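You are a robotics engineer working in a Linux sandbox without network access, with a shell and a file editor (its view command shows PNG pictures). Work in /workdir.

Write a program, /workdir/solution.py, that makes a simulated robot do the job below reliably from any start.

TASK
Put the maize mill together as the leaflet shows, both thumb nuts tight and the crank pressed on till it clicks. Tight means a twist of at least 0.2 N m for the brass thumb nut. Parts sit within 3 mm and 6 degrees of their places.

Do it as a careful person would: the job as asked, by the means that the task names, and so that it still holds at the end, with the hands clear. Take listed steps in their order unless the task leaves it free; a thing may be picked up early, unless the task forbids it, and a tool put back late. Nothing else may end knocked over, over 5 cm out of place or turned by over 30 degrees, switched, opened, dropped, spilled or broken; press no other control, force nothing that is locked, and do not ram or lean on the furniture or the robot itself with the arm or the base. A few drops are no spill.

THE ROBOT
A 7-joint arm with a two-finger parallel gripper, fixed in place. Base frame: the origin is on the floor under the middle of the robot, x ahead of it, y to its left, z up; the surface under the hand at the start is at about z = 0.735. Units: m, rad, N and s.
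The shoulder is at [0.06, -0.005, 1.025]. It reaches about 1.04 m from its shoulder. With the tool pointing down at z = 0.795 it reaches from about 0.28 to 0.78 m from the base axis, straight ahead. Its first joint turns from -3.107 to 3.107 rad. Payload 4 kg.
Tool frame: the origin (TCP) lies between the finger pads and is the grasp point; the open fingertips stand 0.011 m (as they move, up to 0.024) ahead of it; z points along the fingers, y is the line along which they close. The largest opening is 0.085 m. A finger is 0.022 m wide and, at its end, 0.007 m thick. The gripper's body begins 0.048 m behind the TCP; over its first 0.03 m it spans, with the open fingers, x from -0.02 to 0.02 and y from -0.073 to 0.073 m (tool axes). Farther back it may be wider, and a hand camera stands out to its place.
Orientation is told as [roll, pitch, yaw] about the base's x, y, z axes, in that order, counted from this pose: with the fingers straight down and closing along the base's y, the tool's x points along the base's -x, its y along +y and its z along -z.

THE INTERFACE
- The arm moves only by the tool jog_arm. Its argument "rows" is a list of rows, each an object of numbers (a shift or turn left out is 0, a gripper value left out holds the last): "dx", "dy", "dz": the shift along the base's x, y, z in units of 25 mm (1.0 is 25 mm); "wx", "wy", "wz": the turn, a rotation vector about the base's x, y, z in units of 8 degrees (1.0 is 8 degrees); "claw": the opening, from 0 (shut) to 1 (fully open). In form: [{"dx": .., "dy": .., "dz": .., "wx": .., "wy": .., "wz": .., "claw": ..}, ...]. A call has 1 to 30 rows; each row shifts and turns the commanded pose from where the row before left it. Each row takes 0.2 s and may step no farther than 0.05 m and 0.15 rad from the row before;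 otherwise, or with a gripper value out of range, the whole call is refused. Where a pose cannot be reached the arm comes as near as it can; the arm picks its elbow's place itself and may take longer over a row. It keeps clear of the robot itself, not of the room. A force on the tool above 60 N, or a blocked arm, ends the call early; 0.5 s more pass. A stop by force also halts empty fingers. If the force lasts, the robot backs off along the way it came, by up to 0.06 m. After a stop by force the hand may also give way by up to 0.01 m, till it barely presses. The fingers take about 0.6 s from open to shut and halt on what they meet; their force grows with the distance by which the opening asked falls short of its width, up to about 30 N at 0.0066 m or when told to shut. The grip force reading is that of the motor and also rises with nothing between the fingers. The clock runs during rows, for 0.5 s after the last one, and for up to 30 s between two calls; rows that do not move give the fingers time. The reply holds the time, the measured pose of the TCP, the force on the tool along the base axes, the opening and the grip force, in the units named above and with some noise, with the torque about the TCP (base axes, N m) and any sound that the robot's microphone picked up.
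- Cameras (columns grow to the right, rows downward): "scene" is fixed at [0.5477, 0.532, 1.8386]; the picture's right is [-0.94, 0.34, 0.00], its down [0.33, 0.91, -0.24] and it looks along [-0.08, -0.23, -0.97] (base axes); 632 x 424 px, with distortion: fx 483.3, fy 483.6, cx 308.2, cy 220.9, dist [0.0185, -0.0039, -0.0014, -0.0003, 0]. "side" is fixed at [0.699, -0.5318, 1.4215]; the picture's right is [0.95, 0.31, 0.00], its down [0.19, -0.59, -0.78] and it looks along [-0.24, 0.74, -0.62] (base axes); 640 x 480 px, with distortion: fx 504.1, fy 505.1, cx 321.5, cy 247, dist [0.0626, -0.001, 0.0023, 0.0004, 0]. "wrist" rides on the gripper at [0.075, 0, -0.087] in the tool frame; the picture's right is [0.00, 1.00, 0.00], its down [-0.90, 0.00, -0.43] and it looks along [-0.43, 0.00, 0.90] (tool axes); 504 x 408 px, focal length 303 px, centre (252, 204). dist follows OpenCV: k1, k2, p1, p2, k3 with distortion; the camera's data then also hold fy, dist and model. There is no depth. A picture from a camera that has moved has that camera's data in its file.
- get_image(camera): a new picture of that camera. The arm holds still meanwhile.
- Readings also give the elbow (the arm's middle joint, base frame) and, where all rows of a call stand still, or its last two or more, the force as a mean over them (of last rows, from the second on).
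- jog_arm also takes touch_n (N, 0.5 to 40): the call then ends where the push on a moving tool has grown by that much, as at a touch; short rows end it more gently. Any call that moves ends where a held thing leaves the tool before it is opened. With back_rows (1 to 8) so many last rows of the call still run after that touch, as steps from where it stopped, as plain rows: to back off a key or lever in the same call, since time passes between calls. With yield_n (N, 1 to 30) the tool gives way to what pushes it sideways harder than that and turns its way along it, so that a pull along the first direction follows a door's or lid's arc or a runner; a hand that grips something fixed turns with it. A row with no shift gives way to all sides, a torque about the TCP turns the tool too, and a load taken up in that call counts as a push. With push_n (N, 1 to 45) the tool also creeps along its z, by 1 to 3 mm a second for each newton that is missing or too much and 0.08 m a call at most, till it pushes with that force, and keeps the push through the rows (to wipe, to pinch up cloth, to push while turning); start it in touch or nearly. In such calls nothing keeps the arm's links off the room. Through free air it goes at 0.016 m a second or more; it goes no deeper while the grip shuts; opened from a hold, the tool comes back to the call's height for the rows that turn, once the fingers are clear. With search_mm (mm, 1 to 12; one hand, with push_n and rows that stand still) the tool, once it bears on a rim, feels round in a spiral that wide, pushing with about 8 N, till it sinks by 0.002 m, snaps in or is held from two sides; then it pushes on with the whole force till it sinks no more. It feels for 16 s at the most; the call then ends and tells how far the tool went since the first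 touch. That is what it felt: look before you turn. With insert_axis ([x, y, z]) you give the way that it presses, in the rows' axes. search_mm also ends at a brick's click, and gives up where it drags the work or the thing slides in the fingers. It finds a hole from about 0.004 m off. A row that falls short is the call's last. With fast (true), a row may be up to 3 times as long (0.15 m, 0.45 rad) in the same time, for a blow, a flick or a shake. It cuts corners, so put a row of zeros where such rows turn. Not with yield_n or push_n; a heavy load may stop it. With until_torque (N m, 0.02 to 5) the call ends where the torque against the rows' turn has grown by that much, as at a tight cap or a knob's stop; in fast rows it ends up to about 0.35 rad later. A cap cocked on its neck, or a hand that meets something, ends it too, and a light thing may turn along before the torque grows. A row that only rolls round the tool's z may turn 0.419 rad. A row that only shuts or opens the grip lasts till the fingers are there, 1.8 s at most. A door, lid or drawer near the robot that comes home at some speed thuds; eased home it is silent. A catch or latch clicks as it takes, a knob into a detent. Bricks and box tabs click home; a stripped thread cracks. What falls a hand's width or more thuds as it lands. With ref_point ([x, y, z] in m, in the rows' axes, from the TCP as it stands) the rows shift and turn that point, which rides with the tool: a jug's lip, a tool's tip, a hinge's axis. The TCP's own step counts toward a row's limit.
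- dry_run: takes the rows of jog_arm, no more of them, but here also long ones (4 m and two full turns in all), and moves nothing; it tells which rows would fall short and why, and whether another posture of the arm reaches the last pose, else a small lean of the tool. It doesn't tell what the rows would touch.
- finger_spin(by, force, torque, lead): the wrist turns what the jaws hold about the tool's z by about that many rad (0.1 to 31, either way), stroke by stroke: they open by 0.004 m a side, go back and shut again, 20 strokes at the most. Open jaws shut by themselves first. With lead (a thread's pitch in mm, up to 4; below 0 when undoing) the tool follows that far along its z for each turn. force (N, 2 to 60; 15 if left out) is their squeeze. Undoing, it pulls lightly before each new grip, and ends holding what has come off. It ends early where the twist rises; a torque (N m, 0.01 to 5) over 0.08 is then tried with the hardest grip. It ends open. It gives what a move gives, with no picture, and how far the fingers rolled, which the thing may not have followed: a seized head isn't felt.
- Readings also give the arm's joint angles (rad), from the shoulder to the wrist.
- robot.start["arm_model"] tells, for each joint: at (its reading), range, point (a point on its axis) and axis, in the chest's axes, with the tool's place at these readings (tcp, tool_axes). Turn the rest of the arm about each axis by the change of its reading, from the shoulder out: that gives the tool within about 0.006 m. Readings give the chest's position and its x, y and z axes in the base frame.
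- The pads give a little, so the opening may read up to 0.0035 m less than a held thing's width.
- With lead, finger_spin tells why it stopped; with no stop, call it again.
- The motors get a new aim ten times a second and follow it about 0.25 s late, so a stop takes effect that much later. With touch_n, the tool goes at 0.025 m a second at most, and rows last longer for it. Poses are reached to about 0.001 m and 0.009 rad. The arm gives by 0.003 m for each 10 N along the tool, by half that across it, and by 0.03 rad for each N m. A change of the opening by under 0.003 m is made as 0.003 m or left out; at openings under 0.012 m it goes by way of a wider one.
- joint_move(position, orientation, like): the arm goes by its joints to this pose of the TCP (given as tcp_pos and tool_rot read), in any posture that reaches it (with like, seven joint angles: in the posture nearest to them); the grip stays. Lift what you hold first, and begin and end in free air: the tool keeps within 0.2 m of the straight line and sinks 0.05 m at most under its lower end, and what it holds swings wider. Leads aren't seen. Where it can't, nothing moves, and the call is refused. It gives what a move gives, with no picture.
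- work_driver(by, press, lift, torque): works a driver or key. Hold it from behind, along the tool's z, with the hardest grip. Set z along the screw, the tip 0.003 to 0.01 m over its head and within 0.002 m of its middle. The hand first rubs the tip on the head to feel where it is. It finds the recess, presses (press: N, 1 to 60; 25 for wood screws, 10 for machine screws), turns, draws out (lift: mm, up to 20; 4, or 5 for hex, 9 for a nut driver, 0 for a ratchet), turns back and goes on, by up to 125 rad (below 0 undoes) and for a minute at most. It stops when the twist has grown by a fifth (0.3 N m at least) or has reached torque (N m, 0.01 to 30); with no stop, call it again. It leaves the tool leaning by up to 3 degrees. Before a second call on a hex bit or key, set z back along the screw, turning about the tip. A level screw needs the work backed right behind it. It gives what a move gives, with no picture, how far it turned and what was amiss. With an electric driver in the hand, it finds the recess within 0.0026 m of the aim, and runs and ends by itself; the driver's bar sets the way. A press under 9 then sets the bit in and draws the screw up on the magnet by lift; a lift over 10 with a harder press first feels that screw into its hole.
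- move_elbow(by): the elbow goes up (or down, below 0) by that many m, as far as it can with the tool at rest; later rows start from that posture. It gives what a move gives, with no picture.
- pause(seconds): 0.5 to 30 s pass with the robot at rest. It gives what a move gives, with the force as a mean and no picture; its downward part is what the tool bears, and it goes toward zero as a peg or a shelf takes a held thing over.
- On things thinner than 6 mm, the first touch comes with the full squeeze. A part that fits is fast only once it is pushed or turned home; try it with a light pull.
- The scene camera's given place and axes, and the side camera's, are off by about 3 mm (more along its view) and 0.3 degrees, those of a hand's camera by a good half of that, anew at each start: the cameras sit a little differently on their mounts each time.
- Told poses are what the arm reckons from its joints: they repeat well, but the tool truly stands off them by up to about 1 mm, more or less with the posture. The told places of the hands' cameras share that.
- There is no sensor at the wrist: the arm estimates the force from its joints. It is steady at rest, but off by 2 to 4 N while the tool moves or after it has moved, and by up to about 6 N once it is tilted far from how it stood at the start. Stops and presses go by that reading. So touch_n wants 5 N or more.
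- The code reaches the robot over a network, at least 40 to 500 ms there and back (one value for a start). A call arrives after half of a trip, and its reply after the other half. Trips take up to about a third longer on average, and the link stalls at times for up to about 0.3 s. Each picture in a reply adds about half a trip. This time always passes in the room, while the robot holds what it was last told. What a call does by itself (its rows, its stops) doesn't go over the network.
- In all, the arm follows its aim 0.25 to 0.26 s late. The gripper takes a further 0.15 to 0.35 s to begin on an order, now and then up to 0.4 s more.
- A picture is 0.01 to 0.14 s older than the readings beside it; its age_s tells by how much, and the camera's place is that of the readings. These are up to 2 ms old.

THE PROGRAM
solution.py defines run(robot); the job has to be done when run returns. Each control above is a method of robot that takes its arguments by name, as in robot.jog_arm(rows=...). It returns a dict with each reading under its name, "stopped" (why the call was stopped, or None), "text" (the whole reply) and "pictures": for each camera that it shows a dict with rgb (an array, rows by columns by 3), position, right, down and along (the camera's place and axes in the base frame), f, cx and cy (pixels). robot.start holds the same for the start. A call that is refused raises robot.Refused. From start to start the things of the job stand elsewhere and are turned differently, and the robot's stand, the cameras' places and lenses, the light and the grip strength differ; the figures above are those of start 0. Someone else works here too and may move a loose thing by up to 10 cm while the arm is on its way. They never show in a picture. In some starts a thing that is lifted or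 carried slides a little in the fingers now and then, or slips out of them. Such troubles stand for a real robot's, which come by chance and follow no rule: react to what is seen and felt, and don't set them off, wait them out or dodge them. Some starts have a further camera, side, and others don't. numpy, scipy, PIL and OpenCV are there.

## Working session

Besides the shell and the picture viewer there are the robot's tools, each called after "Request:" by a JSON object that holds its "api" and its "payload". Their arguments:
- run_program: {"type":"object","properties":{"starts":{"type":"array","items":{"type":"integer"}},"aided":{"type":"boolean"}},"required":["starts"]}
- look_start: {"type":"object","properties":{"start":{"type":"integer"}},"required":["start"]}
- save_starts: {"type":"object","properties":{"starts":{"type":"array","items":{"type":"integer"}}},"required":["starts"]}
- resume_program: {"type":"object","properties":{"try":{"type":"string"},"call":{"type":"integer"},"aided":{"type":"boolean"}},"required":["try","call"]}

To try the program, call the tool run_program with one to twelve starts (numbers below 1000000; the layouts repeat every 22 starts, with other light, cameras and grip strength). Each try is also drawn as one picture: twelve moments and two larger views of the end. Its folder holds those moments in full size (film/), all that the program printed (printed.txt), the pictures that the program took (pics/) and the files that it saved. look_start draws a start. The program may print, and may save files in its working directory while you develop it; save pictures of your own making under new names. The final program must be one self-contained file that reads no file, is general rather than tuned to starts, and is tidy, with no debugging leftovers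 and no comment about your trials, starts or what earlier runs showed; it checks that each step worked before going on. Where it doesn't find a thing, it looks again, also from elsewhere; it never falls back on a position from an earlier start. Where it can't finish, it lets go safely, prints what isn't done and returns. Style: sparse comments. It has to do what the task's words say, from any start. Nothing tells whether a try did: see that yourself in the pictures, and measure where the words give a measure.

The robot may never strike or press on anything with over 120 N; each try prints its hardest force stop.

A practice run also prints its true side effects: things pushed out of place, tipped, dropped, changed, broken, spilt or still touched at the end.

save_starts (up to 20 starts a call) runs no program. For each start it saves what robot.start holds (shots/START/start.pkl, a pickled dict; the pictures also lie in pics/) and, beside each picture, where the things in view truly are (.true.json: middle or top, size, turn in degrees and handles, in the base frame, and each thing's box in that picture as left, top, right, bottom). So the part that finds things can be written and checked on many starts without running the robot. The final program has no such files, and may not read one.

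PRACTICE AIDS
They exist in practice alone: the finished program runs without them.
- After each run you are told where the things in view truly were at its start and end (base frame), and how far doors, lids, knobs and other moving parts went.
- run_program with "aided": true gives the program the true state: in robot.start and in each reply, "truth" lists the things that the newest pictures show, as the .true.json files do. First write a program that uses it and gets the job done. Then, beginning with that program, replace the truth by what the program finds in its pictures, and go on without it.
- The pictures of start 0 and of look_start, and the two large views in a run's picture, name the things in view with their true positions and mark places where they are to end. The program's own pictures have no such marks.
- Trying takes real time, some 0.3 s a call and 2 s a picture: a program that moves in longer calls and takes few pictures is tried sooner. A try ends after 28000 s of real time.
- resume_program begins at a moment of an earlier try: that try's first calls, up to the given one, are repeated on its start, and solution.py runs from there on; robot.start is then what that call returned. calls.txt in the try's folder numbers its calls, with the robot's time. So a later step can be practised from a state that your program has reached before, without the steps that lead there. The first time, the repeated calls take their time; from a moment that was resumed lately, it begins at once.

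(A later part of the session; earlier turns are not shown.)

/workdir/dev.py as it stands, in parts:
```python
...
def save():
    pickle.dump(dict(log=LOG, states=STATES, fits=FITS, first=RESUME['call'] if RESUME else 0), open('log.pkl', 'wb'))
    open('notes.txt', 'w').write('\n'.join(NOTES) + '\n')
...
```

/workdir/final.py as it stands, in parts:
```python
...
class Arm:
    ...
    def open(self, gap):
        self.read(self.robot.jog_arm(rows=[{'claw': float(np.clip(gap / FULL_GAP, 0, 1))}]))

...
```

Request:
{"api": "run_program", "payload": {"starts": [243,245,247,248,250,252,253,258,259,261,266,277]}}

```text
start 243: the program ran to its end; ended at 1379 s after 642 calls; force stops 0; side effects: none; picture: runs/031_start243/film.png
truly, at the start (base frame, m): mill foot middle [0.512, 0.136, 0.843], turned -177.0 degrees; enamel meal cup middle [0.403, 0.281, 0.769], turned 37.0 degrees; mill chamber middle [0.677, 0.465, 0.758], turned -111.0 degrees; grinding ring middle [0.413, 0.418, 0.759], turned 119.0 degrees; mill spindle middle [0.663, -0.265, 0.813], turned -90.0 degrees; grinding cone middle [0.397, 0.5, 0.769], turned -153.0 degrees; mill hopper middle [0.659, -0.046, 0.772], turned -147.0 degrees; mill bridge middle [0.533, -0.16, 0.755], turned -93.0 degrees; short mill pillar middle [0.37, 0.162, 0.775], turned -164.0 degrees; long mill pillar middle [0.543, 0.375, 0.785], turned -90.0 degrees; short mill pillar middle [0.596, 0.234, 0.775], turned 58.0 degrees; long mill pillar middle [0.543, 0.505, 0.785], turned -90.0 degrees; mill crank middle [0.548, -0.326, 0.752], turned -9.0 degrees; brass thumb nut middle [0.454, 0.003, 0.751], turned 149.0 degrees; brass thumb nut middle [0.379, -0.214, 0.751], turned -23.0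 degrees
truly, at the end (base frame, m): mill foot middle [0.512, 0.136, 0.843], turned -177.0 degrees; enamel meal cup middle [0.511, 0.135, 0.786], turned 42.0 degrees; mill chamber middle [0.512, 0.136, 0.837], turned -177.0 degrees; grinding ring middle [0.512, 0.136, 0.848], turned 3.0 degrees; mill spindle middle [0.511, 0.136, 0.892], turned -42.0 degrees; grinding cone middle [0.512, 0.136, 0.862], turned -30.0 degrees; mill hopper middle [0.512, 0.135, 0.879], turned -123.0 degrees; mill bridge middle [0.512, 0.136, 0.926], turned 3.0 degrees; short mill pillar middle [0.437, 0.131, 0.792], turned -117.0 degrees; long mill pillar middle [0.437, 0.131, 0.874], turned -132.0 degrees; short mill pillar middle [0.587, 0.14, 0.792], turned -150.0 degrees; long mill pillar middle [0.587, 0.14, 0.874], turned -132.0 degrees; mill crank middle [0.47, 0.134, 0.967], turned -178.0 degrees; brass thumb nut middle [0.587, 0.14, 0.932], turned 129.0 degrees; brass thumb nut middle [0.437, 0.132, 0.932], turned 51.0 degrees; mill parts board middle [0.538, 0.12, 0.745], turned -90.0 degrees
truly, parts that move: meter cupboard door turns from 0 (shut) to 105 (open) degrees: 0 at the start, 0 to 0 on the way, 0 at the end
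Trying again: the hopper is not where it was

start 245: the program ran to its end; ended at 1348 s after 670 calls; force stops 0; side effects: none; picture: runs/031_start245/film.png
truly, at the start (base frame, m): mill foot middle [0.58, 0.084, 0.843], turned -140.0 degrees; enamel meal cup middle [0.454, 0.254, 0.769], turned -14.0 degrees; mill chamber middle [0.748, 0.381, 0.758], turned 15.0 degrees; grinding ring middle [0.447, 0.357, 0.759], turned 51.0 degrees; mill spindle middle [0.716, -0.333, 0.813], turned -91.0 degrees; grinding cone middle [0.495, 0.484, 0.769], turned -71.0 degrees; mill hopper middle [0.706, -0.251, 0.772], turned 174.0 degrees; mill bridge middle [0.588, -0.225, 0.755], turned -94.0 degrees; short mill pillar middle [0.737, 0.066, 0.775], turned -83.0 degrees; long mill pillar middle [0.608, 0.309, 0.785], turned -91.0 degrees; short mill pillar middle [0.611, 0.251, 0.775], turned -101.0 degrees; long mill pillar middle [0.611, 0.439, 0.785], turned -91.0 degrees; mill crank middle [0.483, -0.327, 0.756], turned 134.0 degrees; brass thumb nut middle [0.419, -0.134, 0.748], turned 178.0 degrees; brass thumb nut middle [0.501, -0.226, 0.751], turned -123.0 degrees; mill parts board middle [0.598, 0.055, 0.745], turned -91.0 degrees
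truly, at the end (base frame, m): mill foot middle [0.58, 0.084, 0.843], turned -140.0 degrees; enamel meal cup middle [0.579, 0.084, 0.786], turned -67.0 degrees; mill chamber middle [0.579, 0.084, 0.837], turned 40.0 degrees; grinding ring middle [0.58, 0.084, 0.848], turned 40.0 degrees; mill spindle middle [0.581, 0.084, 0.892], turned -22.0 degrees; grinding cone middle [0.58, 0.084, 0.862], turned -94.0 degrees; mill hopper middle [0.58, 0.084, 0.879], turned -129.0 degrees; mill bridge middle [0.581, 0.084, 0.926], turned 40.0 degrees; short mill pillar middle [0.523, 0.036, 0.792], turned -87.0 degrees; long mill pillar middle [0.522, 0.036, 0.874], turned -81.0 degrees; short mill pillar middle [0.638, 0.132, 0.792], turned 134.0 degrees; long mill pillar middle [0.638, 0.132, 0.874], turned -95.0 degrees; mill crank middle [0.612, 0.111, 0.968], turned 41.0 degrees; brass thumb nut middle [0.638, 0.132, 0.932], turned 155.0 degrees; brass thumb nut middle [0.522, 0.036, 0.932], turned -118.0 degrees; mill parts board middle [0.599, 0.055, 0.745], turned -91.0 degrees
truly, parts that move: meter cupboard door turns from 0 (shut) to 105 (open) degrees: 0 at the start, 0 to 0 on the way, 0 at the end

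start 247: the program ran to its end; ended at 1464 s after 722 calls; force stops 0; side effects: none; picture: runs/031_start247/film.png
truly, at the start (base frame, m): mill foot middle [0.535, -0.014, 0.843], turned 90.0 degrees; enamel meal cup middle [0.709, 0.051, 0.769], turned -174.0 degrees; mill chamber middle [0.687, 0.315, 0.758], turned 161.0 degrees; grinding ring middle [0.458, 0.238, 0.759], turned 81.0 degrees; mill spindle middle [0.657, -0.42, 0.813], turned -91.0 degrees; grinding cone middle [0.438, 0.393, 0.769], turned -27.0 degrees; mill hopper middle [0.637, -0.234, 0.772], turned -91.0 degrees; mill bridge middle [0.527, -0.363, 0.755], turned -152.0 degrees; short mill pillar middle [0.477, 0.158, 0.775], turned 17.0 degrees; long mill pillar middle [0.553, 0.223, 0.785], turned -91.0 degrees; short mill pillar middle [0.627, -0.011, 0.775], turned 86.0 degrees; long mill pillar middle [0.556, 0.353, 0.785], turned -91.0 degrees; mill crank middle [0.348, -0.029, 0.756], turned 84.0 degrees; brass thumb nut middle [0.402, -0.445, 0.751], turned -97.0 degrees; brass thumb nut middle [0.396, -0.256, 0.751], turned -59.0 degrees; mill parts board middle [0.542, -0.032, 0.745], turned -91.0 degrees
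truly, at the end (base frame, m): mill foot middle [0.535, -0.014, 0.843], turned 91.0 degrees; enamel meal cup middle [0.536, -0.014, 0.786], turned 80.0 degrees; mill chamber middle [0.535, -0.014, 0.837], turned 91.0 degrees; grinding ring middle [0.535, -0.014, 0.848], turned 91.0 degrees; mill spindle middle [0.535, -0.013, 0.892], turned -105.0 degrees; grinding cone middle [0.535, -0.013, 0.862], turned 35.0 degrees; mill hopper middle [0.536, -0.013, 0.879], turned -105.0 degrees; mill bridge middle [0.535, -0.014, 0.926], turned 91.0 degrees; short mill pillar middle [0.535, 0.061, 0.792], turned 4.0 degrees; long mill pillar middle [0.534, 0.061, 0.874], turned -30.0 degrees; short mill pillar middle [0.536, -0.089, 0.792], turned -106.0 degrees; long mill pillar middle [0.536, -0.088, 0.874], turned 89.0 degrees; mill crank middle [0.535, 0.028, 0.968], turned 91.0 degrees; brass thumb nut middle [0.534, 0.061, 0.932], turned -37.0 degrees; brass thumb nut middle [0.536, -0.089, 0.932], turned -125.0 degrees; mill parts board middle [0.542, -0.032, 0.745], turned -91.0 degrees
truly, parts that move: meter cupboard door turns from 0 (shut) to 105 (open) degrees: 0 at the start, 0 to 0 on the way, 0 at the end
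Trying again: the chamber slipped out of the fingers
Trying again: the long pillar slipped out of the fingers
Trying again: the crank slipped out of the fingers

start 248: the program ran to its end; ended at 1446 s after 649 calls; force stops 0; side effects: none; picture: runs/031_start248/film.png
truly, at the start (base frame, m): mill foot middle [0.469, 0.021, 0.843], turned -128.0 degrees; enamel meal cup middle [0.633, 0.106, 0.769], turned 95.0 degrees; mill chamber middle [0.723, 0.313, 0.757], turned 160.0 degrees; grinding ring middle [0.384, 0.303, 0.759], turned 103.0 degrees; mill spindle middle [0.663, -0.365, 0.813], turned -90.0 degrees; grinding cone middle [0.378, 0.437, 0.769], turned 92.0 degrees; mill hopper middle [0.677, -0.047, 0.772], turned 179.0 degrees; mill bridge middle [0.569, -0.272, 0.755], turned -8.0 degrees; short mill pillar middle [0.354, 0.388, 0.766], turned 74.0 degrees; long mill pillar middle [0.543, 0.275, 0.785], turned -90.0 degrees; short mill pillar middle [0.374, 0.186, 0.775], turned 26.0 degrees; long mill pillar middle [0.543, 0.405, 0.785], turned -90.0 degrees; mill crank middle [0.575, -0.146, 0.756], turned 10.0 degrees; brass thumb nut middle [0.358, -0.139, 0.744], turned -87.0 degrees; brass thumb nut middle [0.697, -0.262, 0.751], turned 158.0 degrees; mill parts board middle [0.538, 0.02, 0.745], turned -90.0 degrees
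truly, at the end (base frame, m): mill foot middle [0.469, 0.021, 0.843], turned -128.0 degrees; enamel meal cup middle [0.47, 0.02, 0.786], turned 116.0 degrees; mill chamber middle [0.469, 0.021, 0.837], turned 52.0 degrees; grinding ring middle [0.469, 0.021, 0.848], turned 52.0 degrees; mill spindle middle [0.47, 0.021, 0.892], turned -7.0 degrees; grinding cone middle [0.471, 0.021, 0.862], turned 99.0 degrees; mill hopper middle [0.47, 0.02, 0.879], turned -159.0 degrees; mill bridge middle [0.47, 0.021, 0.926], turned 52.0 degrees; short mill pillar middle [0.515, 0.08, 0.792], turned -170.0 degrees; long mill pillar middle [0.423, -0.038, 0.874], turned -68.0 degrees; short mill pillar middle [0.423, -0.039, 0.792], turned 168.0 degrees; long mill pillar middle [0.515, 0.079, 0.874], turned -83.0 degrees; mill crank middle [0.495, 0.053, 0.968], turned 52.0 degrees; brass thumb nut middle [0.515, 0.08, 0.932], turned -137.0 degrees; brass thumb nut middle [0.423, -0.038, 0.932], turned -95.0 degrees; mill parts board middle [0.538, 0.02, 0.745], turned -90.0 degrees
truly, parts that move: meter cupboard door turns from 0 (shut) to 105 (open) degrees: 0 at the start, 0 to 0 on the way, 0 at the end

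start 250: the program ran to its end; ended at 1555 s after 741 calls; force stops 0; side effects: none; picture: runs/031_start250/film.png
truly, at the start (base frame, m): mill foot middle [0.442, 0.418, 0.843], turned -45.0 degrees; enamel meal cup middle [0.195, 0.416, 0.769], turned -34.0 degrees; mill chamber middle [0.257, 0.76, 0.758], turned 33.0 degrees; grinding ring middle [0.161, 0.533, 0.759], turned -20.0 degrees; mill spindle middle [0.787, 0.217, 0.813], turned -45.0 degrees; grinding cone middle [0.067, 0.566, 0.769], turned 53.0 degrees; mill hopper middle [0.584, 0.293, 0.772], turned -61.0 degrees; mill bridge middle [0.668, 0.147, 0.755], turned -40.0 degrees; short mill pillar middle [0.357, 0.291, 0.775], turned -60.0 degrees; long mill pillar middle [0.253, 0.589, 0.785], turned -45.0 degrees; short mill pillar middle [0.281, 0.36, 0.775], turned 117.0 degrees; long mill pillar middle [0.162, 0.682, 0.785], turned -45.0 degrees; mill crank middle [0.557, 0.128, 0.756], turned 162.0 degrees; brass thumb nut middle [0.754, 0.248, 0.751], turned 173.0 degrees; brass thumb nut middle [0.475, 0.256, 0.751], turned 163.0 degrees; mill parts board middle [0.428, 0.404, 0.745], turned -45.0 degrees
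truly, at the end (base frame, m): mill foot middle [0.443, 0.418, 0.843], turned -46.0 degrees; enamel meal cup middle [0.443, 0.418, 0.786], turned -35.0 degrees; mill chamber middle [0.443, 0.418, 0.837], turned -45.0 degrees; grinding ring middle [0.444, 0.418, 0.848], turned -45.0 degrees; mill spindle middle [0.443, 0.418, 0.892], turned -16.0 degrees; grinding cone middle [0.443, 0.418, 0.862], turned 81.0 degrees; mill hopper middle [0.443, 0.418, 0.879], turned -76.0 degrees; mill bridge middle [0.443, 0.418, 0.926], turned 134.0 degrees; short mill pillar middle [0.495, 0.365, 0.792], turned 105.0 degrees; long mill pillar middle [0.39, 0.471, 0.874], turned 14.0 degrees; short mill pillar middle [0.39, 0.472, 0.792], turned 147.0 degrees; long mill pillar middle [0.495, 0.364, 0.874], turned -15.0 degrees; mill crank middle [0.47, 0.387, 0.968], turned -48.0 degrees; brass thumb nut middle [0.39, 0.472, 0.932], turned 13.0 degrees; brass thumb nut middle [0.495, 0.364, 0.932], turned -143.0 degrees; mill parts board middle [0.428, 0.404, 0.745], turned -45.0 degrees
truly, parts that move: meter cupboard door turns from 0 (shut) to 105 (open) degrees: 0 at the start, 0 to 0 on the way, 0 at the end
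Trying again: the nut slipped out of the fingers
Trying again: the nut slipped out of the fingers

start 252: the program ran to its end; ended at 1430 s after 655 calls; force stops 0; side effects: none; picture: runs/031_start252/film.png
truly, at the start (base frame, m): mill foot middle [0.451, 0.409, 0.843], turned -45.0 degrees; enamel meal cup middle [0.286, 0.346, 0.769], turned 112.0 degrees; mill chamber middle [0.324, 0.663, 0.758], turned -41.0 degrees; grinding ring middle [0.189, 0.535, 0.759], turned 55.0 degrees; mill spindle middle [0.798, 0.211, 0.813], turned -45.0 degrees; grinding cone middle [0.089, 0.639, 0.769], turned -118.0 degrees; mill hopper middle [0.642, 0.332, 0.772], turned -112.0 degrees; mill bridge middle [0.675, 0.139, 0.755], turned -46.0 degrees; short mill pillar middle [0.296, 0.605, 0.775], turned 126.0 degrees; long mill pillar middle [0.26, 0.578, 0.785], turned -45.0 degrees; short mill pillar middle [0.247, 0.767, 0.775], turned 24.0 degrees; long mill pillar middle [0.168, 0.67, 0.785], turned -45.0 degrees; mill crank middle [0.41, 0.198, 0.752], turned -130.0 degrees; brass thumb nut middle [0.395, 0.299, 0.751], turned 102.0 degrees; brass thumb nut middle [0.48, 0.095, 0.744], turned -22.0 degrees; mill parts board middle [0.437, 0.395, 0.745], turned -45.0 degrees
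truly, at the end (base frame, m): mill foot middle [0.451, 0.409, 0.843], turned -45.0 degrees; enamel meal cup middle [0.452, 0.409, 0.786], turned 112.0 degrees; mill chamber middle [0.452, 0.408, 0.837], turned -45.0 degrees; grinding ring middle [0.452, 0.409, 0.848], turned 135.0 degrees; mill spindle middle [0.451, 0.409, 0.892], turned -15.0 degrees; grinding cone middle [0.451, 0.409, 0.862], turned -103.0 degrees; mill hopper middle [0.453, 0.41, 0.879], turned -126.0 degrees; mill bridge middle [0.452, 0.409, 0.926], turned 135.0 degrees; short mill pillar middle [0.504, 0.356, 0.792], turned 95.0 degrees; long mill pillar middle [0.399, 0.462, 0.874], turned 15.0 degrees; short mill pillar middle [0.398, 0.462, 0.792], turned -110.0 degrees; long mill pillar middle [0.505, 0.356, 0.874], turned 15.0 degrees; mill crank middle [0.422, 0.438, 0.968], turned 135.0 degrees; brass thumb nut middle [0.398, 0.462, 0.932], turned -125.0 degrees; brass thumb nut middle [0.504, 0.356, 0.932], turned -72.0 degrees; mill parts board middle [0.437, 0.395, 0.745], turned -45.0 degrees
truly, parts that move: meter cupboard door turns from 0 (shut) to 105 (open) degrees: 0 at the start, 0 to 0 on the way, 0 at the end

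start 253: the program ran to its end; ended at 1369 s after 645 calls; force stops 0; side effects: none; picture: runs/031_start253/film.png
truly, at the start (base frame, m): mill foot middle [0.447, 0.477, 0.843], turned -44.0 degrees; enamel meal cup middle [0.225, 0.487, 0.769], turned -61.0 degrees; mill chamber middle [0.293, 0.746, 0.758], turned 123.0 degrees; grinding ring middle [0.15, 0.598, 0.759], turned 48.0 degrees; mill spindle middle [0.798, 0.287, 0.813], turned -44.0 degrees; grinding cone middle [0.068, 0.678, 0.769], turned -82.0 degrees; mill hopper middle [0.676, 0.369, 0.772], turned 33.0 degrees; mill bridge middle [0.662, 0.231, 0.755], turned -34.0 degrees; short mill pillar middle [0.353, 0.439, 0.775], turned -84.0 degrees; long mill pillar middle [0.252, 0.642, 0.785], turned -44.0 degrees; short mill pillar middle [0.41, 0.627, 0.775], turned 66.0 degrees; long mill pillar middle [0.158, 0.732, 0.785], turned -44.0 degrees; mill crank middle [0.617, 0.106, 0.756], turned 82.0 degrees; brass thumb nut middle [0.526, 0.151, 0.751], turned 43.0 degrees; brass thumb nut middle [0.527, 0.286, 0.751], turned 10.0 degrees; mill parts board middle [0.434, 0.462, 0.745], turned -44.0 degrees
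truly, at the end (base frame, m): mill foot middle [0.447, 0.477, 0.843], turned -44.0 degrees; enamel meal cup middle [0.448, 0.477, 0.786], turned 46.0 degrees; mill chamber middle [0.448, 0.477, 0.837], turned 137.0 degrees; grinding ring middle [0.448, 0.478, 0.848], turned -44.0 degrees; mill spindle middle [0.448, 0.478, 0.892], turned 48.0 degrees; grinding cone middle [0.448, 0.478, 0.862], turned 166.0 degrees; mill hopper middle [0.448, 0.478, 0.879], turned 32.0 degrees; mill bridge middle [0.448, 0.478, 0.926], turned 136.0 degrees; short mill pillar middle [0.392, 0.529, 0.792], turned -68.0 degrees; long mill pillar middle [0.393, 0.529, 0.874], turned -14.0 degrees; short mill pillar middle [0.502, 0.426, 0.792], turned 171.0 degrees; long mill pillar middle [0.502, 0.426, 0.874], turned 1.0 degrees; mill crank middle [0.478, 0.45, 0.968], turned -43.0 degrees; brass thumb nut middle [0.393, 0.529, 0.932], turned -177.0 degrees; brass thumb nut middle [0.502, 0.425, 0.932], turned -71.0 degrees; mill parts board middle [0.434, 0.463, 0.745], turned -44.0 degrees
truly, parts that move: meter cupboard door turns from 0 (shut) to 105 (open) degrees: 0 at the start, 0 to 0 on the way, 0 at the end

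start 258: the program ran to its end; ended at 1694 s after 695 calls; force stops 0; side effects: none; picture: runs/031_start258/film.png
truly, at the start (base frame, m): mill foot middle [0.567, -0.006, 0.843], turned -47.0 degrees; enamel meal cup middle [0.62, 0.226, 0.769], turned -102.0 degrees; mill chamber middle [0.648, 0.404, 0.758], turned 49.0 degrees; grinding ring middle [0.394, 0.311, 0.759], turned -29.0 degrees; mill spindle middle [0.654, -0.37, 0.813], turned -91.0 degrees; grinding cone middle [0.401, 0.417, 0.769], turned -41.0 degrees; mill hopper middle [0.651, -0.222, 0.772], turned -176.0 degrees; mill bridge middle [0.553, -0.257, 0.755], turned 100.0 degrees; short mill pillar middle [0.37, 0.103, 0.775], turned -49.0 degrees; long mill pillar middle [0.542, 0.272, 0.785], turned -91.0 degrees; short mill pillar middle [0.451, 0.19, 0.775], turned 35.0 degrees; long mill pillar middle [0.544, 0.402, 0.785], turned -91.0 degrees; mill crank middle [0.366, -0.289, 0.756], turned -91.0 degrees; brass thumb nut middle [0.393, 0.013, 0.751], turned -82.0 degrees; brass thumb nut middle [0.462, -0.195, 0.751], turned -106.0 degrees; mill parts board middle [0.534, 0.017, 0.745], turned -91.0 degrees
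truly, at the end (base frame, m): mill foot middle [0.568, -0.006, 0.843], turned -47.0 degrees; enamel meal cup middle [0.567, -0.005, 0.786], turned -148.0 degrees; mill chamber middle [0.568, -0.005, 0.837], turned -47.0 degrees; grinding ring middle [0.569, -0.005, 0.848], turned -47.0 degrees; mill spindle middle [0.568, -0.005, 0.892], turned -85.0 degrees; grinding cone middle [0.568, -0.005, 0.862], turned 44.0 degrees; mill hopper middle [0.568, -0.005, 0.879], turned -149.0 degrees; mill bridge middle [0.567, -0.006, 0.926], turned 133.0 degrees; short mill pillar middle [0.618, -0.061, 0.792], turned 128.0 degrees; long mill pillar middle [0.517, 0.05, 0.874], turned 163.0 degrees; short mill pillar middle [0.517, 0.05, 0.792], turned 49.0 degrees; long mill pillar middle [0.618, -0.061, 0.874], turned 178.0 degrees; mill crank middle [0.596, -0.035, 0.968], turned -47.0 degrees; brass thumb nut middle [0.618, -0.061, 0.932], turned -168.0 degrees; brass thumb nut middle [0.517, 0.049, 0.932], turned -135.0 degrees; mill parts board middle [0.534, 0.017, 0.745], turned -91.0 degrees
truly, parts that move: meter cupboard door turns from 0 (shut) to 105 (open) degrees: 0 at the start, 0 to 0 on the way, 0 at the end
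Trying again: the long pillar slipped out of the fingers
Trying again: the crank slipped out of the fingers

start 259: the program ran to its end; ended at 1343 s after 693 calls; force stops 0; side effects: none; picture: runs/031_start259/film.png
truly, at the start (base frame, m): mill foot middle [0.574, 0.11, 0.843], turned 4.0 degrees; enamel meal cup middle [0.763, 0.19, 0.769], turned 105.0 degrees; mill chamber middle [0.769, 0.411, 0.758], turned -2.0 degrees; grinding ring middle [0.502, 0.351, 0.759], turned -65.0 degrees; mill spindle middle [0.728, -0.314, 0.813], turned -90.0 degrees; grinding cone middle [0.446, 0.489, 0.769], turned -46.0 degrees; mill hopper middle [0.703, -0.129, 0.772], turned -90.0 degrees; mill bridge middle [0.614, -0.254, 0.755], turned -154.0 degrees; short mill pillar middle [0.496, 0.208, 0.775], turned 52.0 degrees; long mill pillar middle [0.607, 0.326, 0.785], turned -90.0 degrees; short mill pillar middle [0.686, 0.481, 0.775], turned -161.0 degrees; long mill pillar middle [0.606, 0.456, 0.785], turned -90.0 degrees; mill crank middle [0.428, -0.328, 0.752], turned -90.0 degrees; brass thumb nut middle [0.515, -0.03, 0.751], turned 75.0 degrees; brass thumb nut middle [0.526, -0.105, 0.751], turned -19.0 degrees; mill parts board middle [0.602, 0.071, 0.745], turned -90.0 degrees
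truly, at the end (base frame, m): mill foot middle [0.575, 0.111, 0.843], turned 4.0 degrees; enamel meal cup middle [0.575, 0.111, 0.786], turned 29.0 degrees; mill chamber middle [0.575, 0.111, 0.837], turned 4.0 degrees; grinding ring middle [0.575, 0.111, 0.848], turned -177.0 degrees; mill spindle middle [0.575, 0.111, 0.892], turned -89.0 degrees; grinding cone middle [0.575, 0.111, 0.862], turned 81.0 degrees; mill hopper middle [0.574, 0.11, 0.879], turned -55.0 degrees; mill bridge middle [0.575, 0.111, 0.926], turned -176.0 degrees; short mill pillar middle [0.5, 0.106, 0.792], turned 71.0 degrees; long mill pillar middle [0.5, 0.106, 0.874], turned -117.0 degrees; short mill pillar middle [0.649, 0.116, 0.792], turned -158.0 degrees; long mill pillar middle [0.649, 0.116, 0.874], turned -131.0 degrees; mill crank middle [0.616, 0.114, 0.968], turned 5.0 degrees; brass thumb nut middle [0.65, 0.116, 0.932], turned 59.0 degrees; brass thumb nut middle [0.5, 0.106, 0.932], turned 8.0 degrees; mill parts board middle [0.602, 0.071, 0.745], turned -90.0 degrees
truly, parts that move: meter cupboard door turns from 0 (shut) to 105 (open) degrees: 0 at the start, 0 to 0 on the way, 0 at the end
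Trying again: the ring slipped out of the fingers

start 261: the program ran to its end; ended at 1304 s after 606 calls; force stops 0; side effects: mill short1 on the floor; picture: runs/031_start261/film.png
truly, at the start (base frame, m): mill foot middle [0.394, 0.364, 0.843], turned -126.0 degrees; enamel meal cup middle [0.253, 0.406, 0.769], turned -54.0 degrees; mill chamber middle [0.293, 0.704, 0.758], turned -65.0 degrees; grinding ring middle [0.177, 0.509, 0.759], turned 123.0 degrees; mill spindle middle [0.833, 0.176, 0.813], turned -45.0 degrees; grinding cone middle [0.117, 0.561, 0.769], turned 46.0 degrees; mill hopper middle [0.679, 0.299, 0.772], turned -114.0 degrees; mill bridge middle [0.667, 0.158, 0.755], turned -48.0 degrees; short mill pillar middle [0.48, 0.534, 0.775], turned -14.0 degrees; long mill pillar middle [0.295, 0.543, 0.785], turned -45.0 degrees; short mill pillar middle [0.138, 0.428, 0.766], turned 117.0 degrees; long mill pillar middle [0.204, 0.635, 0.785], turned -45.0 degrees; mill crank middle [0.611, 0.055, 0.756], turned 41.0 degrees; brass thumb nut middle [0.539, 0.207, 0.751], turned 38.0 degrees; brass thumb nut middle [0.604, 0.356, 0.751], turned 33.0 degrees
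truly, at the end (base frame, m): mill foot middle [0.394, 0.364, 0.843], turned -126.0 degrees; enamel meal cup middle [0.394, 0.363, 0.786], turned 1.0 degrees; mill chamber middle [0.293, 0.704, 0.758], turned -65.0 degrees; grinding ring middle [0.177, 0.509, 0.759], turned 123.0 degrees; mill spindle middle [0.833, 0.176, 0.813], turned -45.0 degrees; grinding cone middle [0.117, 0.561, 0.769], turned 46.0 degrees; mill hopper middle [0.679, 0.299, 0.772], turned -114.0 degrees; mill bridge middle [0.667, 0.158, 0.755], turned -48.0 degrees; short mill pillar middle [0.351, 0.303, 0.792], turned -36.0 degrees; long mill pillar middle [0.295, 0.543, 0.785], turned -45.0 degrees; short mill pillar middle [0.26, 0.566, 0.01], turned 36.0 degrees; long mill pillar middle [0.204, 0.635, 0.785], turned -45.0 degrees; mill crank middle [0.611, 0.055, 0.756], turned 41.0 degrees; brass thumb nut middle [0.539, 0.207, 0.751], turned 38.0 degrees; brass thumb nut middle [0.604, 0.357, 0.751], turned 33.0 degrees; meter cupboard door middle [0.488, 0.841, 1.18], turned to 0.0 degrees (shut 0.0, open 105.0)
truly, parts that move: meter cupboard door turns from 0 (shut) to 105 (open) degrees: 0 at the start, 0 to 0 on the way, 0 at the end
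Trying again: the short pillar slipped out of the fingers
Trying again: no short pillar is to be seen
Trying again: no short pillar is to be seen
Trying again: no short pillar is to be seen
Trying again: no short pillar is to be seen
Trying again: no short pillar is to be seen
Trying again: no short pillar is to be seen
Trying again: no short pillar is to be seen
Trying again: no short pillar is to be seen
Trying again: no short pillar is to be seen
Stopped: no short pillar is to be seen
Not fitted: short pillar, chamber, ring, spindle, cone, hopper, long pillar, long pillar, bridge, nut, nut, crank

start 266: the program ran to its end; ended at 1553 s after 793 calls; force stops 0; side effects: none; picture: runs/031_start266/film.png
truly, at the start (base frame, m): mill foot middle [0.322, 0.409, 0.843], turned -57.0 degrees; enamel meal cup middle [0.102, 0.441, 0.769], turned -81.0 degrees; mill chamber middle [0.27, 0.753, 0.757], turned 63.0 degrees; grinding ring middle [0.024, 0.535, 0.759], turned 45.0 degrees; mill spindle middle [0.692, 0.246, 0.813], turned -45.0 degrees; grinding cone middle [0.006, 0.605, 0.769], turned 122.0 degrees; mill hopper middle [0.462, 0.262, 0.772], turned 45.0 degrees; mill bridge middle [0.57, 0.174, 0.755], turned -164.0 degrees; short mill pillar middle [0.078, 0.84, 0.745], turned -140.0 degrees; long mill pillar middle [0.154, 0.614, 0.785], turned -45.0 degrees; short mill pillar middle [-0.034, 0.723, 0.745], turned -131.0 degrees; long mill pillar middle [0.062, 0.706, 0.785], turned -45.0 degrees; mill crank middle [0.27, 0.24, 0.753], turned -57.0 degrees; brass thumb nut middle [0.592, 0.061, 0.742], turned 44.0 degrees; brass thumb nut middle [0.639, 0.327, 0.751], turned 149.0 degrees; mill parts board middle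 [0.331, 0.43, 0.745], turned -45.0 degrees
truly, at the end (base frame, m): mill foot middle [0.323, 0.409, 0.843], turned -57.0 degrees; enamel meal cup middle [0.323, 0.409, 0.786], turned -106.0 degrees; mill chamber middle [0.323, 0.409, 0.837], turned 123.0 degrees; grinding ring middle [0.323, 0.409, 0.848], turned -58.0 degrees; mill spindle middle [0.323, 0.409, 0.892], turned 33.0 degrees; grinding cone middle [0.324, 0.41, 0.862], turned 138.0 degrees; mill hopper middle [0.323, 0.409, 0.879], turned 122.0 degrees; mill bridge middle [0.323, 0.409, 0.926], turned -57.0 degrees; short mill pillar middle [0.363, 0.346, 0.792], turned 2.0 degrees; long mill pillar middle [0.363, 0.346, 0.874], turned 2.0 degrees; short mill pillar middle [0.282, 0.472, 0.792], turned -42.0 degrees; long mill pillar middle [0.283, 0.472, 0.874], turned -13.0 degrees; mill crank middle [0.346, 0.375, 0.968], turned -57.0 degrees; brass thumb nut middle [0.282, 0.472, 0.932], turned -169.0 degrees; brass thumb nut middle [0.363, 0.346, 0.932], turned -80.0 degrees; mill parts board middle [0.331, 0.43, 0.745], turned -45.0 degrees
truly, parts that move: meter cupboard door turns from 0 (shut) to 105 (open) degrees: 0 at the start, 0 to 0 on the way, 0 at the end

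start 277: the program ran to its end; ended at 1422 s after 612 calls; force stops 0; side effects: none; picture: runs/031_start277/film.png
truly, at the start (base frame, m): mill foot middle [0.319, 0.429, 0.843], turned -113.0 degrees; enamel meal cup middle [0.395, 0.621, 0.768], turned -145.0 degrees; mill chamber middle [0.261, 0.71, 0.758], turned -172.0 degrees; grinding ring middle [0.098, 0.527, 0.759], turned -133.0 degrees; mill spindle middle [0.743, 0.203, 0.813], turned -44.0 degrees; grinding cone middle [0.011, 0.546, 0.769], turned 174.0 degrees; mill hopper middle [0.457, 0.233, 0.772], turned -158.0 degrees; mill bridge middle [0.617, 0.142, 0.755], turned 95.0 degrees; short mill pillar middle [0.09, 0.441, 0.775], turned 19.0 degrees; long mill pillar middle [0.201, 0.564, 0.785], turned -44.0 degrees; short mill pillar middle [0.131, 0.418, 0.775], turned 80.0 degrees; long mill pillar middle [0.108, 0.655, 0.785], turned -44.0 degrees; mill crank middle [0.425, 0.083, 0.751], turned 146.0 degrees; brass thumb nut middle [0.545, 0.401, 0.751], turned 24.0 degrees; brass thumb nut middle [0.677, 0.237, 0.751], turned 130.0 degrees
truly, at the end (base frame, m): mill foot middle [0.319, 0.429, 0.843], turned -114.0 degrees; enamel meal cup middle [0.318, 0.428, 0.786], turned 133.0 degrees; mill chamber middle [0.319, 0.429, 0.837], turned -114.0 degrees; grinding ring middle [0.319, 0.429, 0.848], turned -114.0 degrees; mill spindle middle [0.318, 0.429, 0.892], turned 37.0 degrees; grinding cone middle [0.318, 0.43, 0.862], turned -24.0 degrees; mill hopper middle [0.319, 0.429, 0.879], turned -93.0 degrees; mill bridge middle [0.319, 0.429, 0.926], turned 66.0 degrees; short mill pillar middle [0.288, 0.36, 0.792], turned 146.0 degrees; long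 mill pillar middle [0.289, 0.36, 0.874], turned -54.0 degrees; short mill pillar middle [0.349, 0.498, 0.792], turned -94.0 degrees; long mill pillar middle [0.348, 0.497, 0.874], turned -68.0 degrees; mill crank middle [0.334, 0.467, 0.968], turned 67.0 degrees; brass thumb nut middle [0.289, 0.36, 0.932], turned 75.0 degrees; brass thumb nut middle [0.349, 0.497, 0.932], turned 179.0 degrees; mill parts board middle [0.38, 0.383, 0.745], turned -44.0 degrees
truly, parts that move: meter cupboard door turns from 0 (shut) to 105 (open) degrees: 0 at the start, 0 to 0 on the way, 0 at the end
```

```bash
cd /workdir && md5sum solution.py final_B.py && wc -l solution.py && ls runs | grep '^031' && cat runs/031_start261/printed.txt && ls runs/031_start261 runs/031_start261/film
```

```text
d80212800ccd341cc0421c109dc2e58d  solution.py
d80212800ccd341cc0421c109dc2e58d  final_B.py
1904 solution.py
031_start243
031_start245
031_start247
031_start248
031_start250
031_start252
031_start253
031_start258
031_start259
031_start261
031_start266
031_start277
Trying again: the short pillar slipped out of the fingers
Trying again: no short pillar is to be seen
Trying again: no short pillar is to be seen
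Trying again: no short pillar is to be seen
Trying again: no short pillar is to be seen
Trying again: no short pillar is to be seen
Trying again: no short pillar is to be seen
Trying again: no short pillar is to be seen
Trying again: no short pillar is to be seen
Trying again: no short pillar is to be seen
Stopped: no short pillar is to be seen
Not fitted: short pillar, chamber, ring, spindle, cone, hopper, long pillar, long pillar, bridge, nut, nut, crank
runs/031_start261:
calls.txt
film
film.png
pics
printed.txt
solution.py

runs/031_start261/film:
00_0s.png
01_38s.png
02_100s.png
03_145s.png
04_218s.png
05_315s.png
06_400s.png
07_559s.png
08_782s.png
09_967s.png
10_1149s.png
11_1304s.png
```

View /workdir/runs/031_start261/film.png

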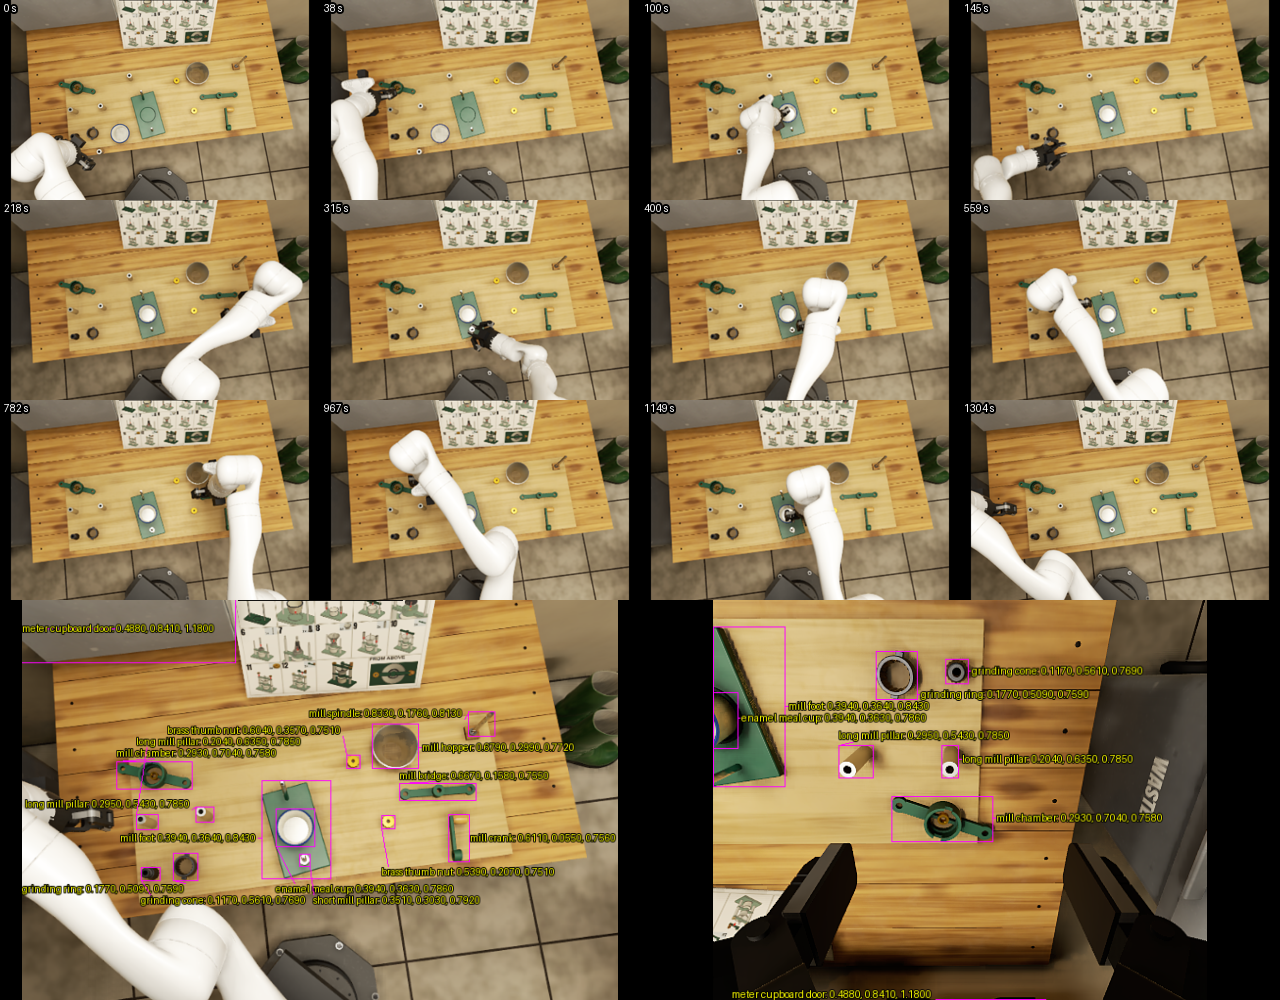

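```bash
cd /workdir && python - <<'E'
from PIL import Image, ImageDraw
import glob
ss=[243,245,247,248,250,252,253,258,259,266,277]
W,H=632,424
for k,grp in enumerate([ss[:6],ss[6:]]):
    im=Image.new('RGB',(W*3,H*2))
    for i,s in enumerate(grp):
        f=sorted(glob.glob(f'runs/031_start{s}/film/*.png'))[-1]
        a=Image.open(f).convert('RGB'); print(s,f,a.size)
        a.thumbnail((W,H))
        ImageDraw.Draw(a).text((5,5),str(s),fill=(255,0,0))
        im.paste(a,((i%3)*W,(i//3)*H))
    im.save(f'/tmp/end031_{k}.png')
E
for s in 243 245 247 248 250 252 253 258 259 266 277; do echo "== $s"; cat runs/031_start$s/printed.txt; done
```

```text
243 runs/031_start243/film/11_1379s.png (640, 400)
245 runs/031_start245/film/11_1348s.png (640, 400)
247 runs/031_start247/film/11_1464s.png (640, 400)
248 runs/031_start248/film/11_1446s.png (640, 400)
250 runs/031_start250/film/11_1555s.png (640, 400)
252 runs/031_start252/film/11_1430s.png (640, 400)
253 runs/031_start253/film/11_1369s.png (640, 400)
258 runs/031_start258/film/11_1694s.png (640, 400)
259 runs/031_start259/film/11_1343s.png (640, 400)
266 runs/031_start266/film/11_1553s.png (640, 400)
277 runs/031_start277/film/11_1422s.png (640, 400)
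== 243
Trying again: the hopper is not where it was
== 245
== 247
Trying again: the chamber slipped out of the fingers
Trying again: the long pillar slipped out of the fingers
Trying again: the crank slipped out of the fingers
== 248
== 250
Trying again: the nut slipped out of the fingers
Trying again: the nut slipped out of the fingers
== 252
== 253
== 258
Trying again: the long pillar slipped out of the fingers
Trying again: the crank slipped out of the fingers
== 259
Trying again: the ring slipped out of the fingers
== 266
== 277
```

View /tmp/end031_0.png

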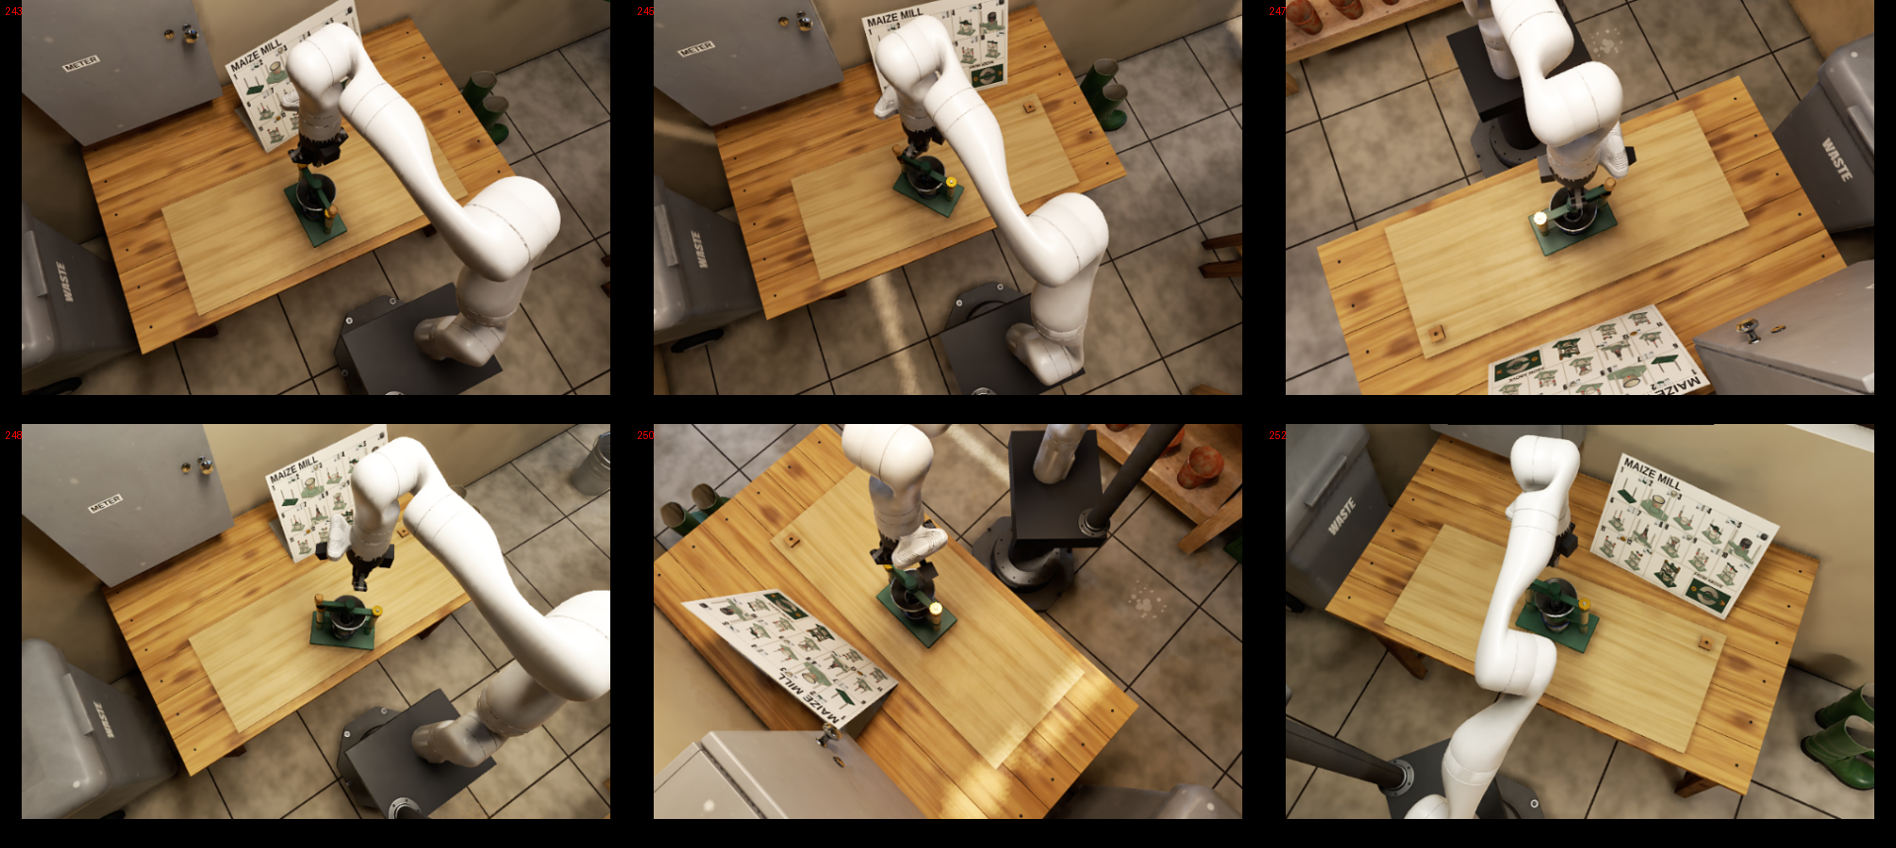

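View /tmp/end031_1.png

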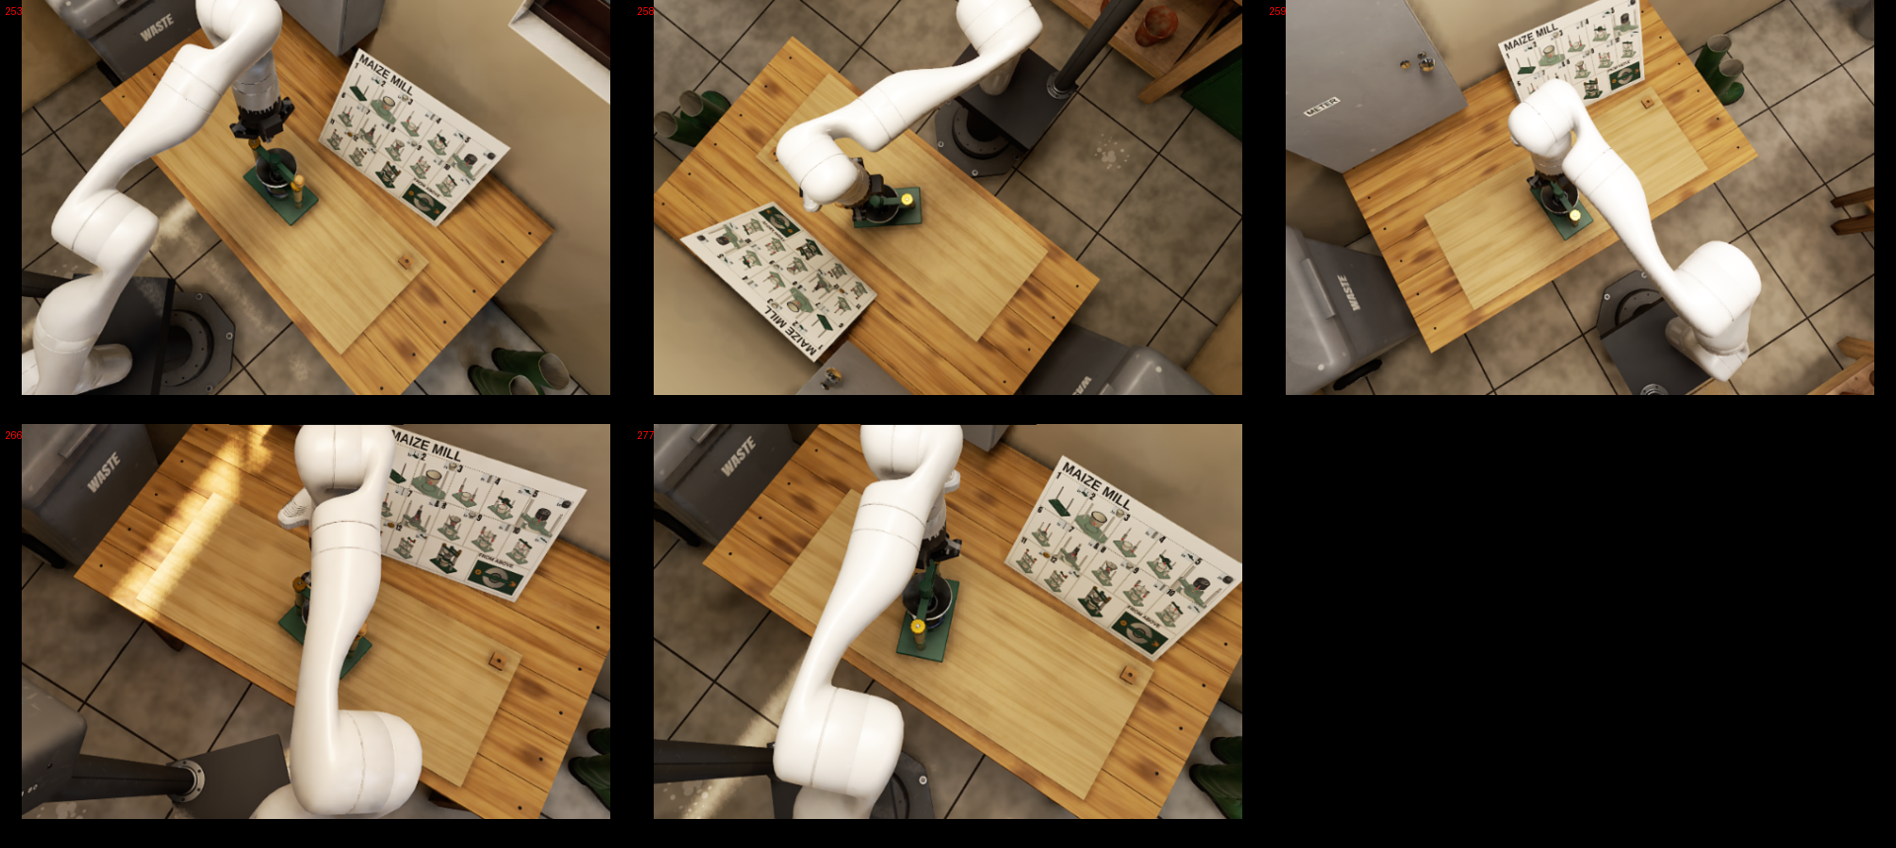

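```bash
cd /workdir && python -m py_compile solution.py && grep -nE '^(import|from) ' solution.py; echo ---; grep -nEi 'open\(|truth|pickle|imwrite|\.save|np\.load|debug|TODO|start [0-9]|trial' solution.py; echo ---; grep -n 'print(' solution.py; cmp solution.py runs/031_start277/solution.py && echo same as tested
```

```text
7:import contextlib
8:import copy
9:import itertools
10:import re
12:import cv2
13:import numpy as np
14:from numpy.linalg import inv
15:from scipy.spatial import cKDTree
16:from scipy.spatial.transform import Rotation
---
1110:    def open(self, gap):
1412:        self.todo, self.sightings, self.searches = list(ORDER), [], 0
1470:        arm.open(max(self.grip.opening, arm.gap))
1478:            self.arm.open(FULL_GAP)
1501:        arm.open(FULL_GAP)
1669:        arm.open(FULL_GAP)
1677:        arm.open(grip.opening)
1684:        arm.open(0)
1792:        arm.open(0)
1880:        while self.todo:
1881:            self.fit_part(*self.todo[0])
1882:            self.todo.pop(0)
1903:    if job.todo:
1904:        print('Not fitted:', ', '.join(kind.name for kind, _ in job.todo))
---
1873:                print('Trying again:', trouble)
1902:            print('Stopped:', trouble)
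1904:        print('Not fitted:', ', '.join(kind.name for kind, _ in job.todo))
same as tested
```

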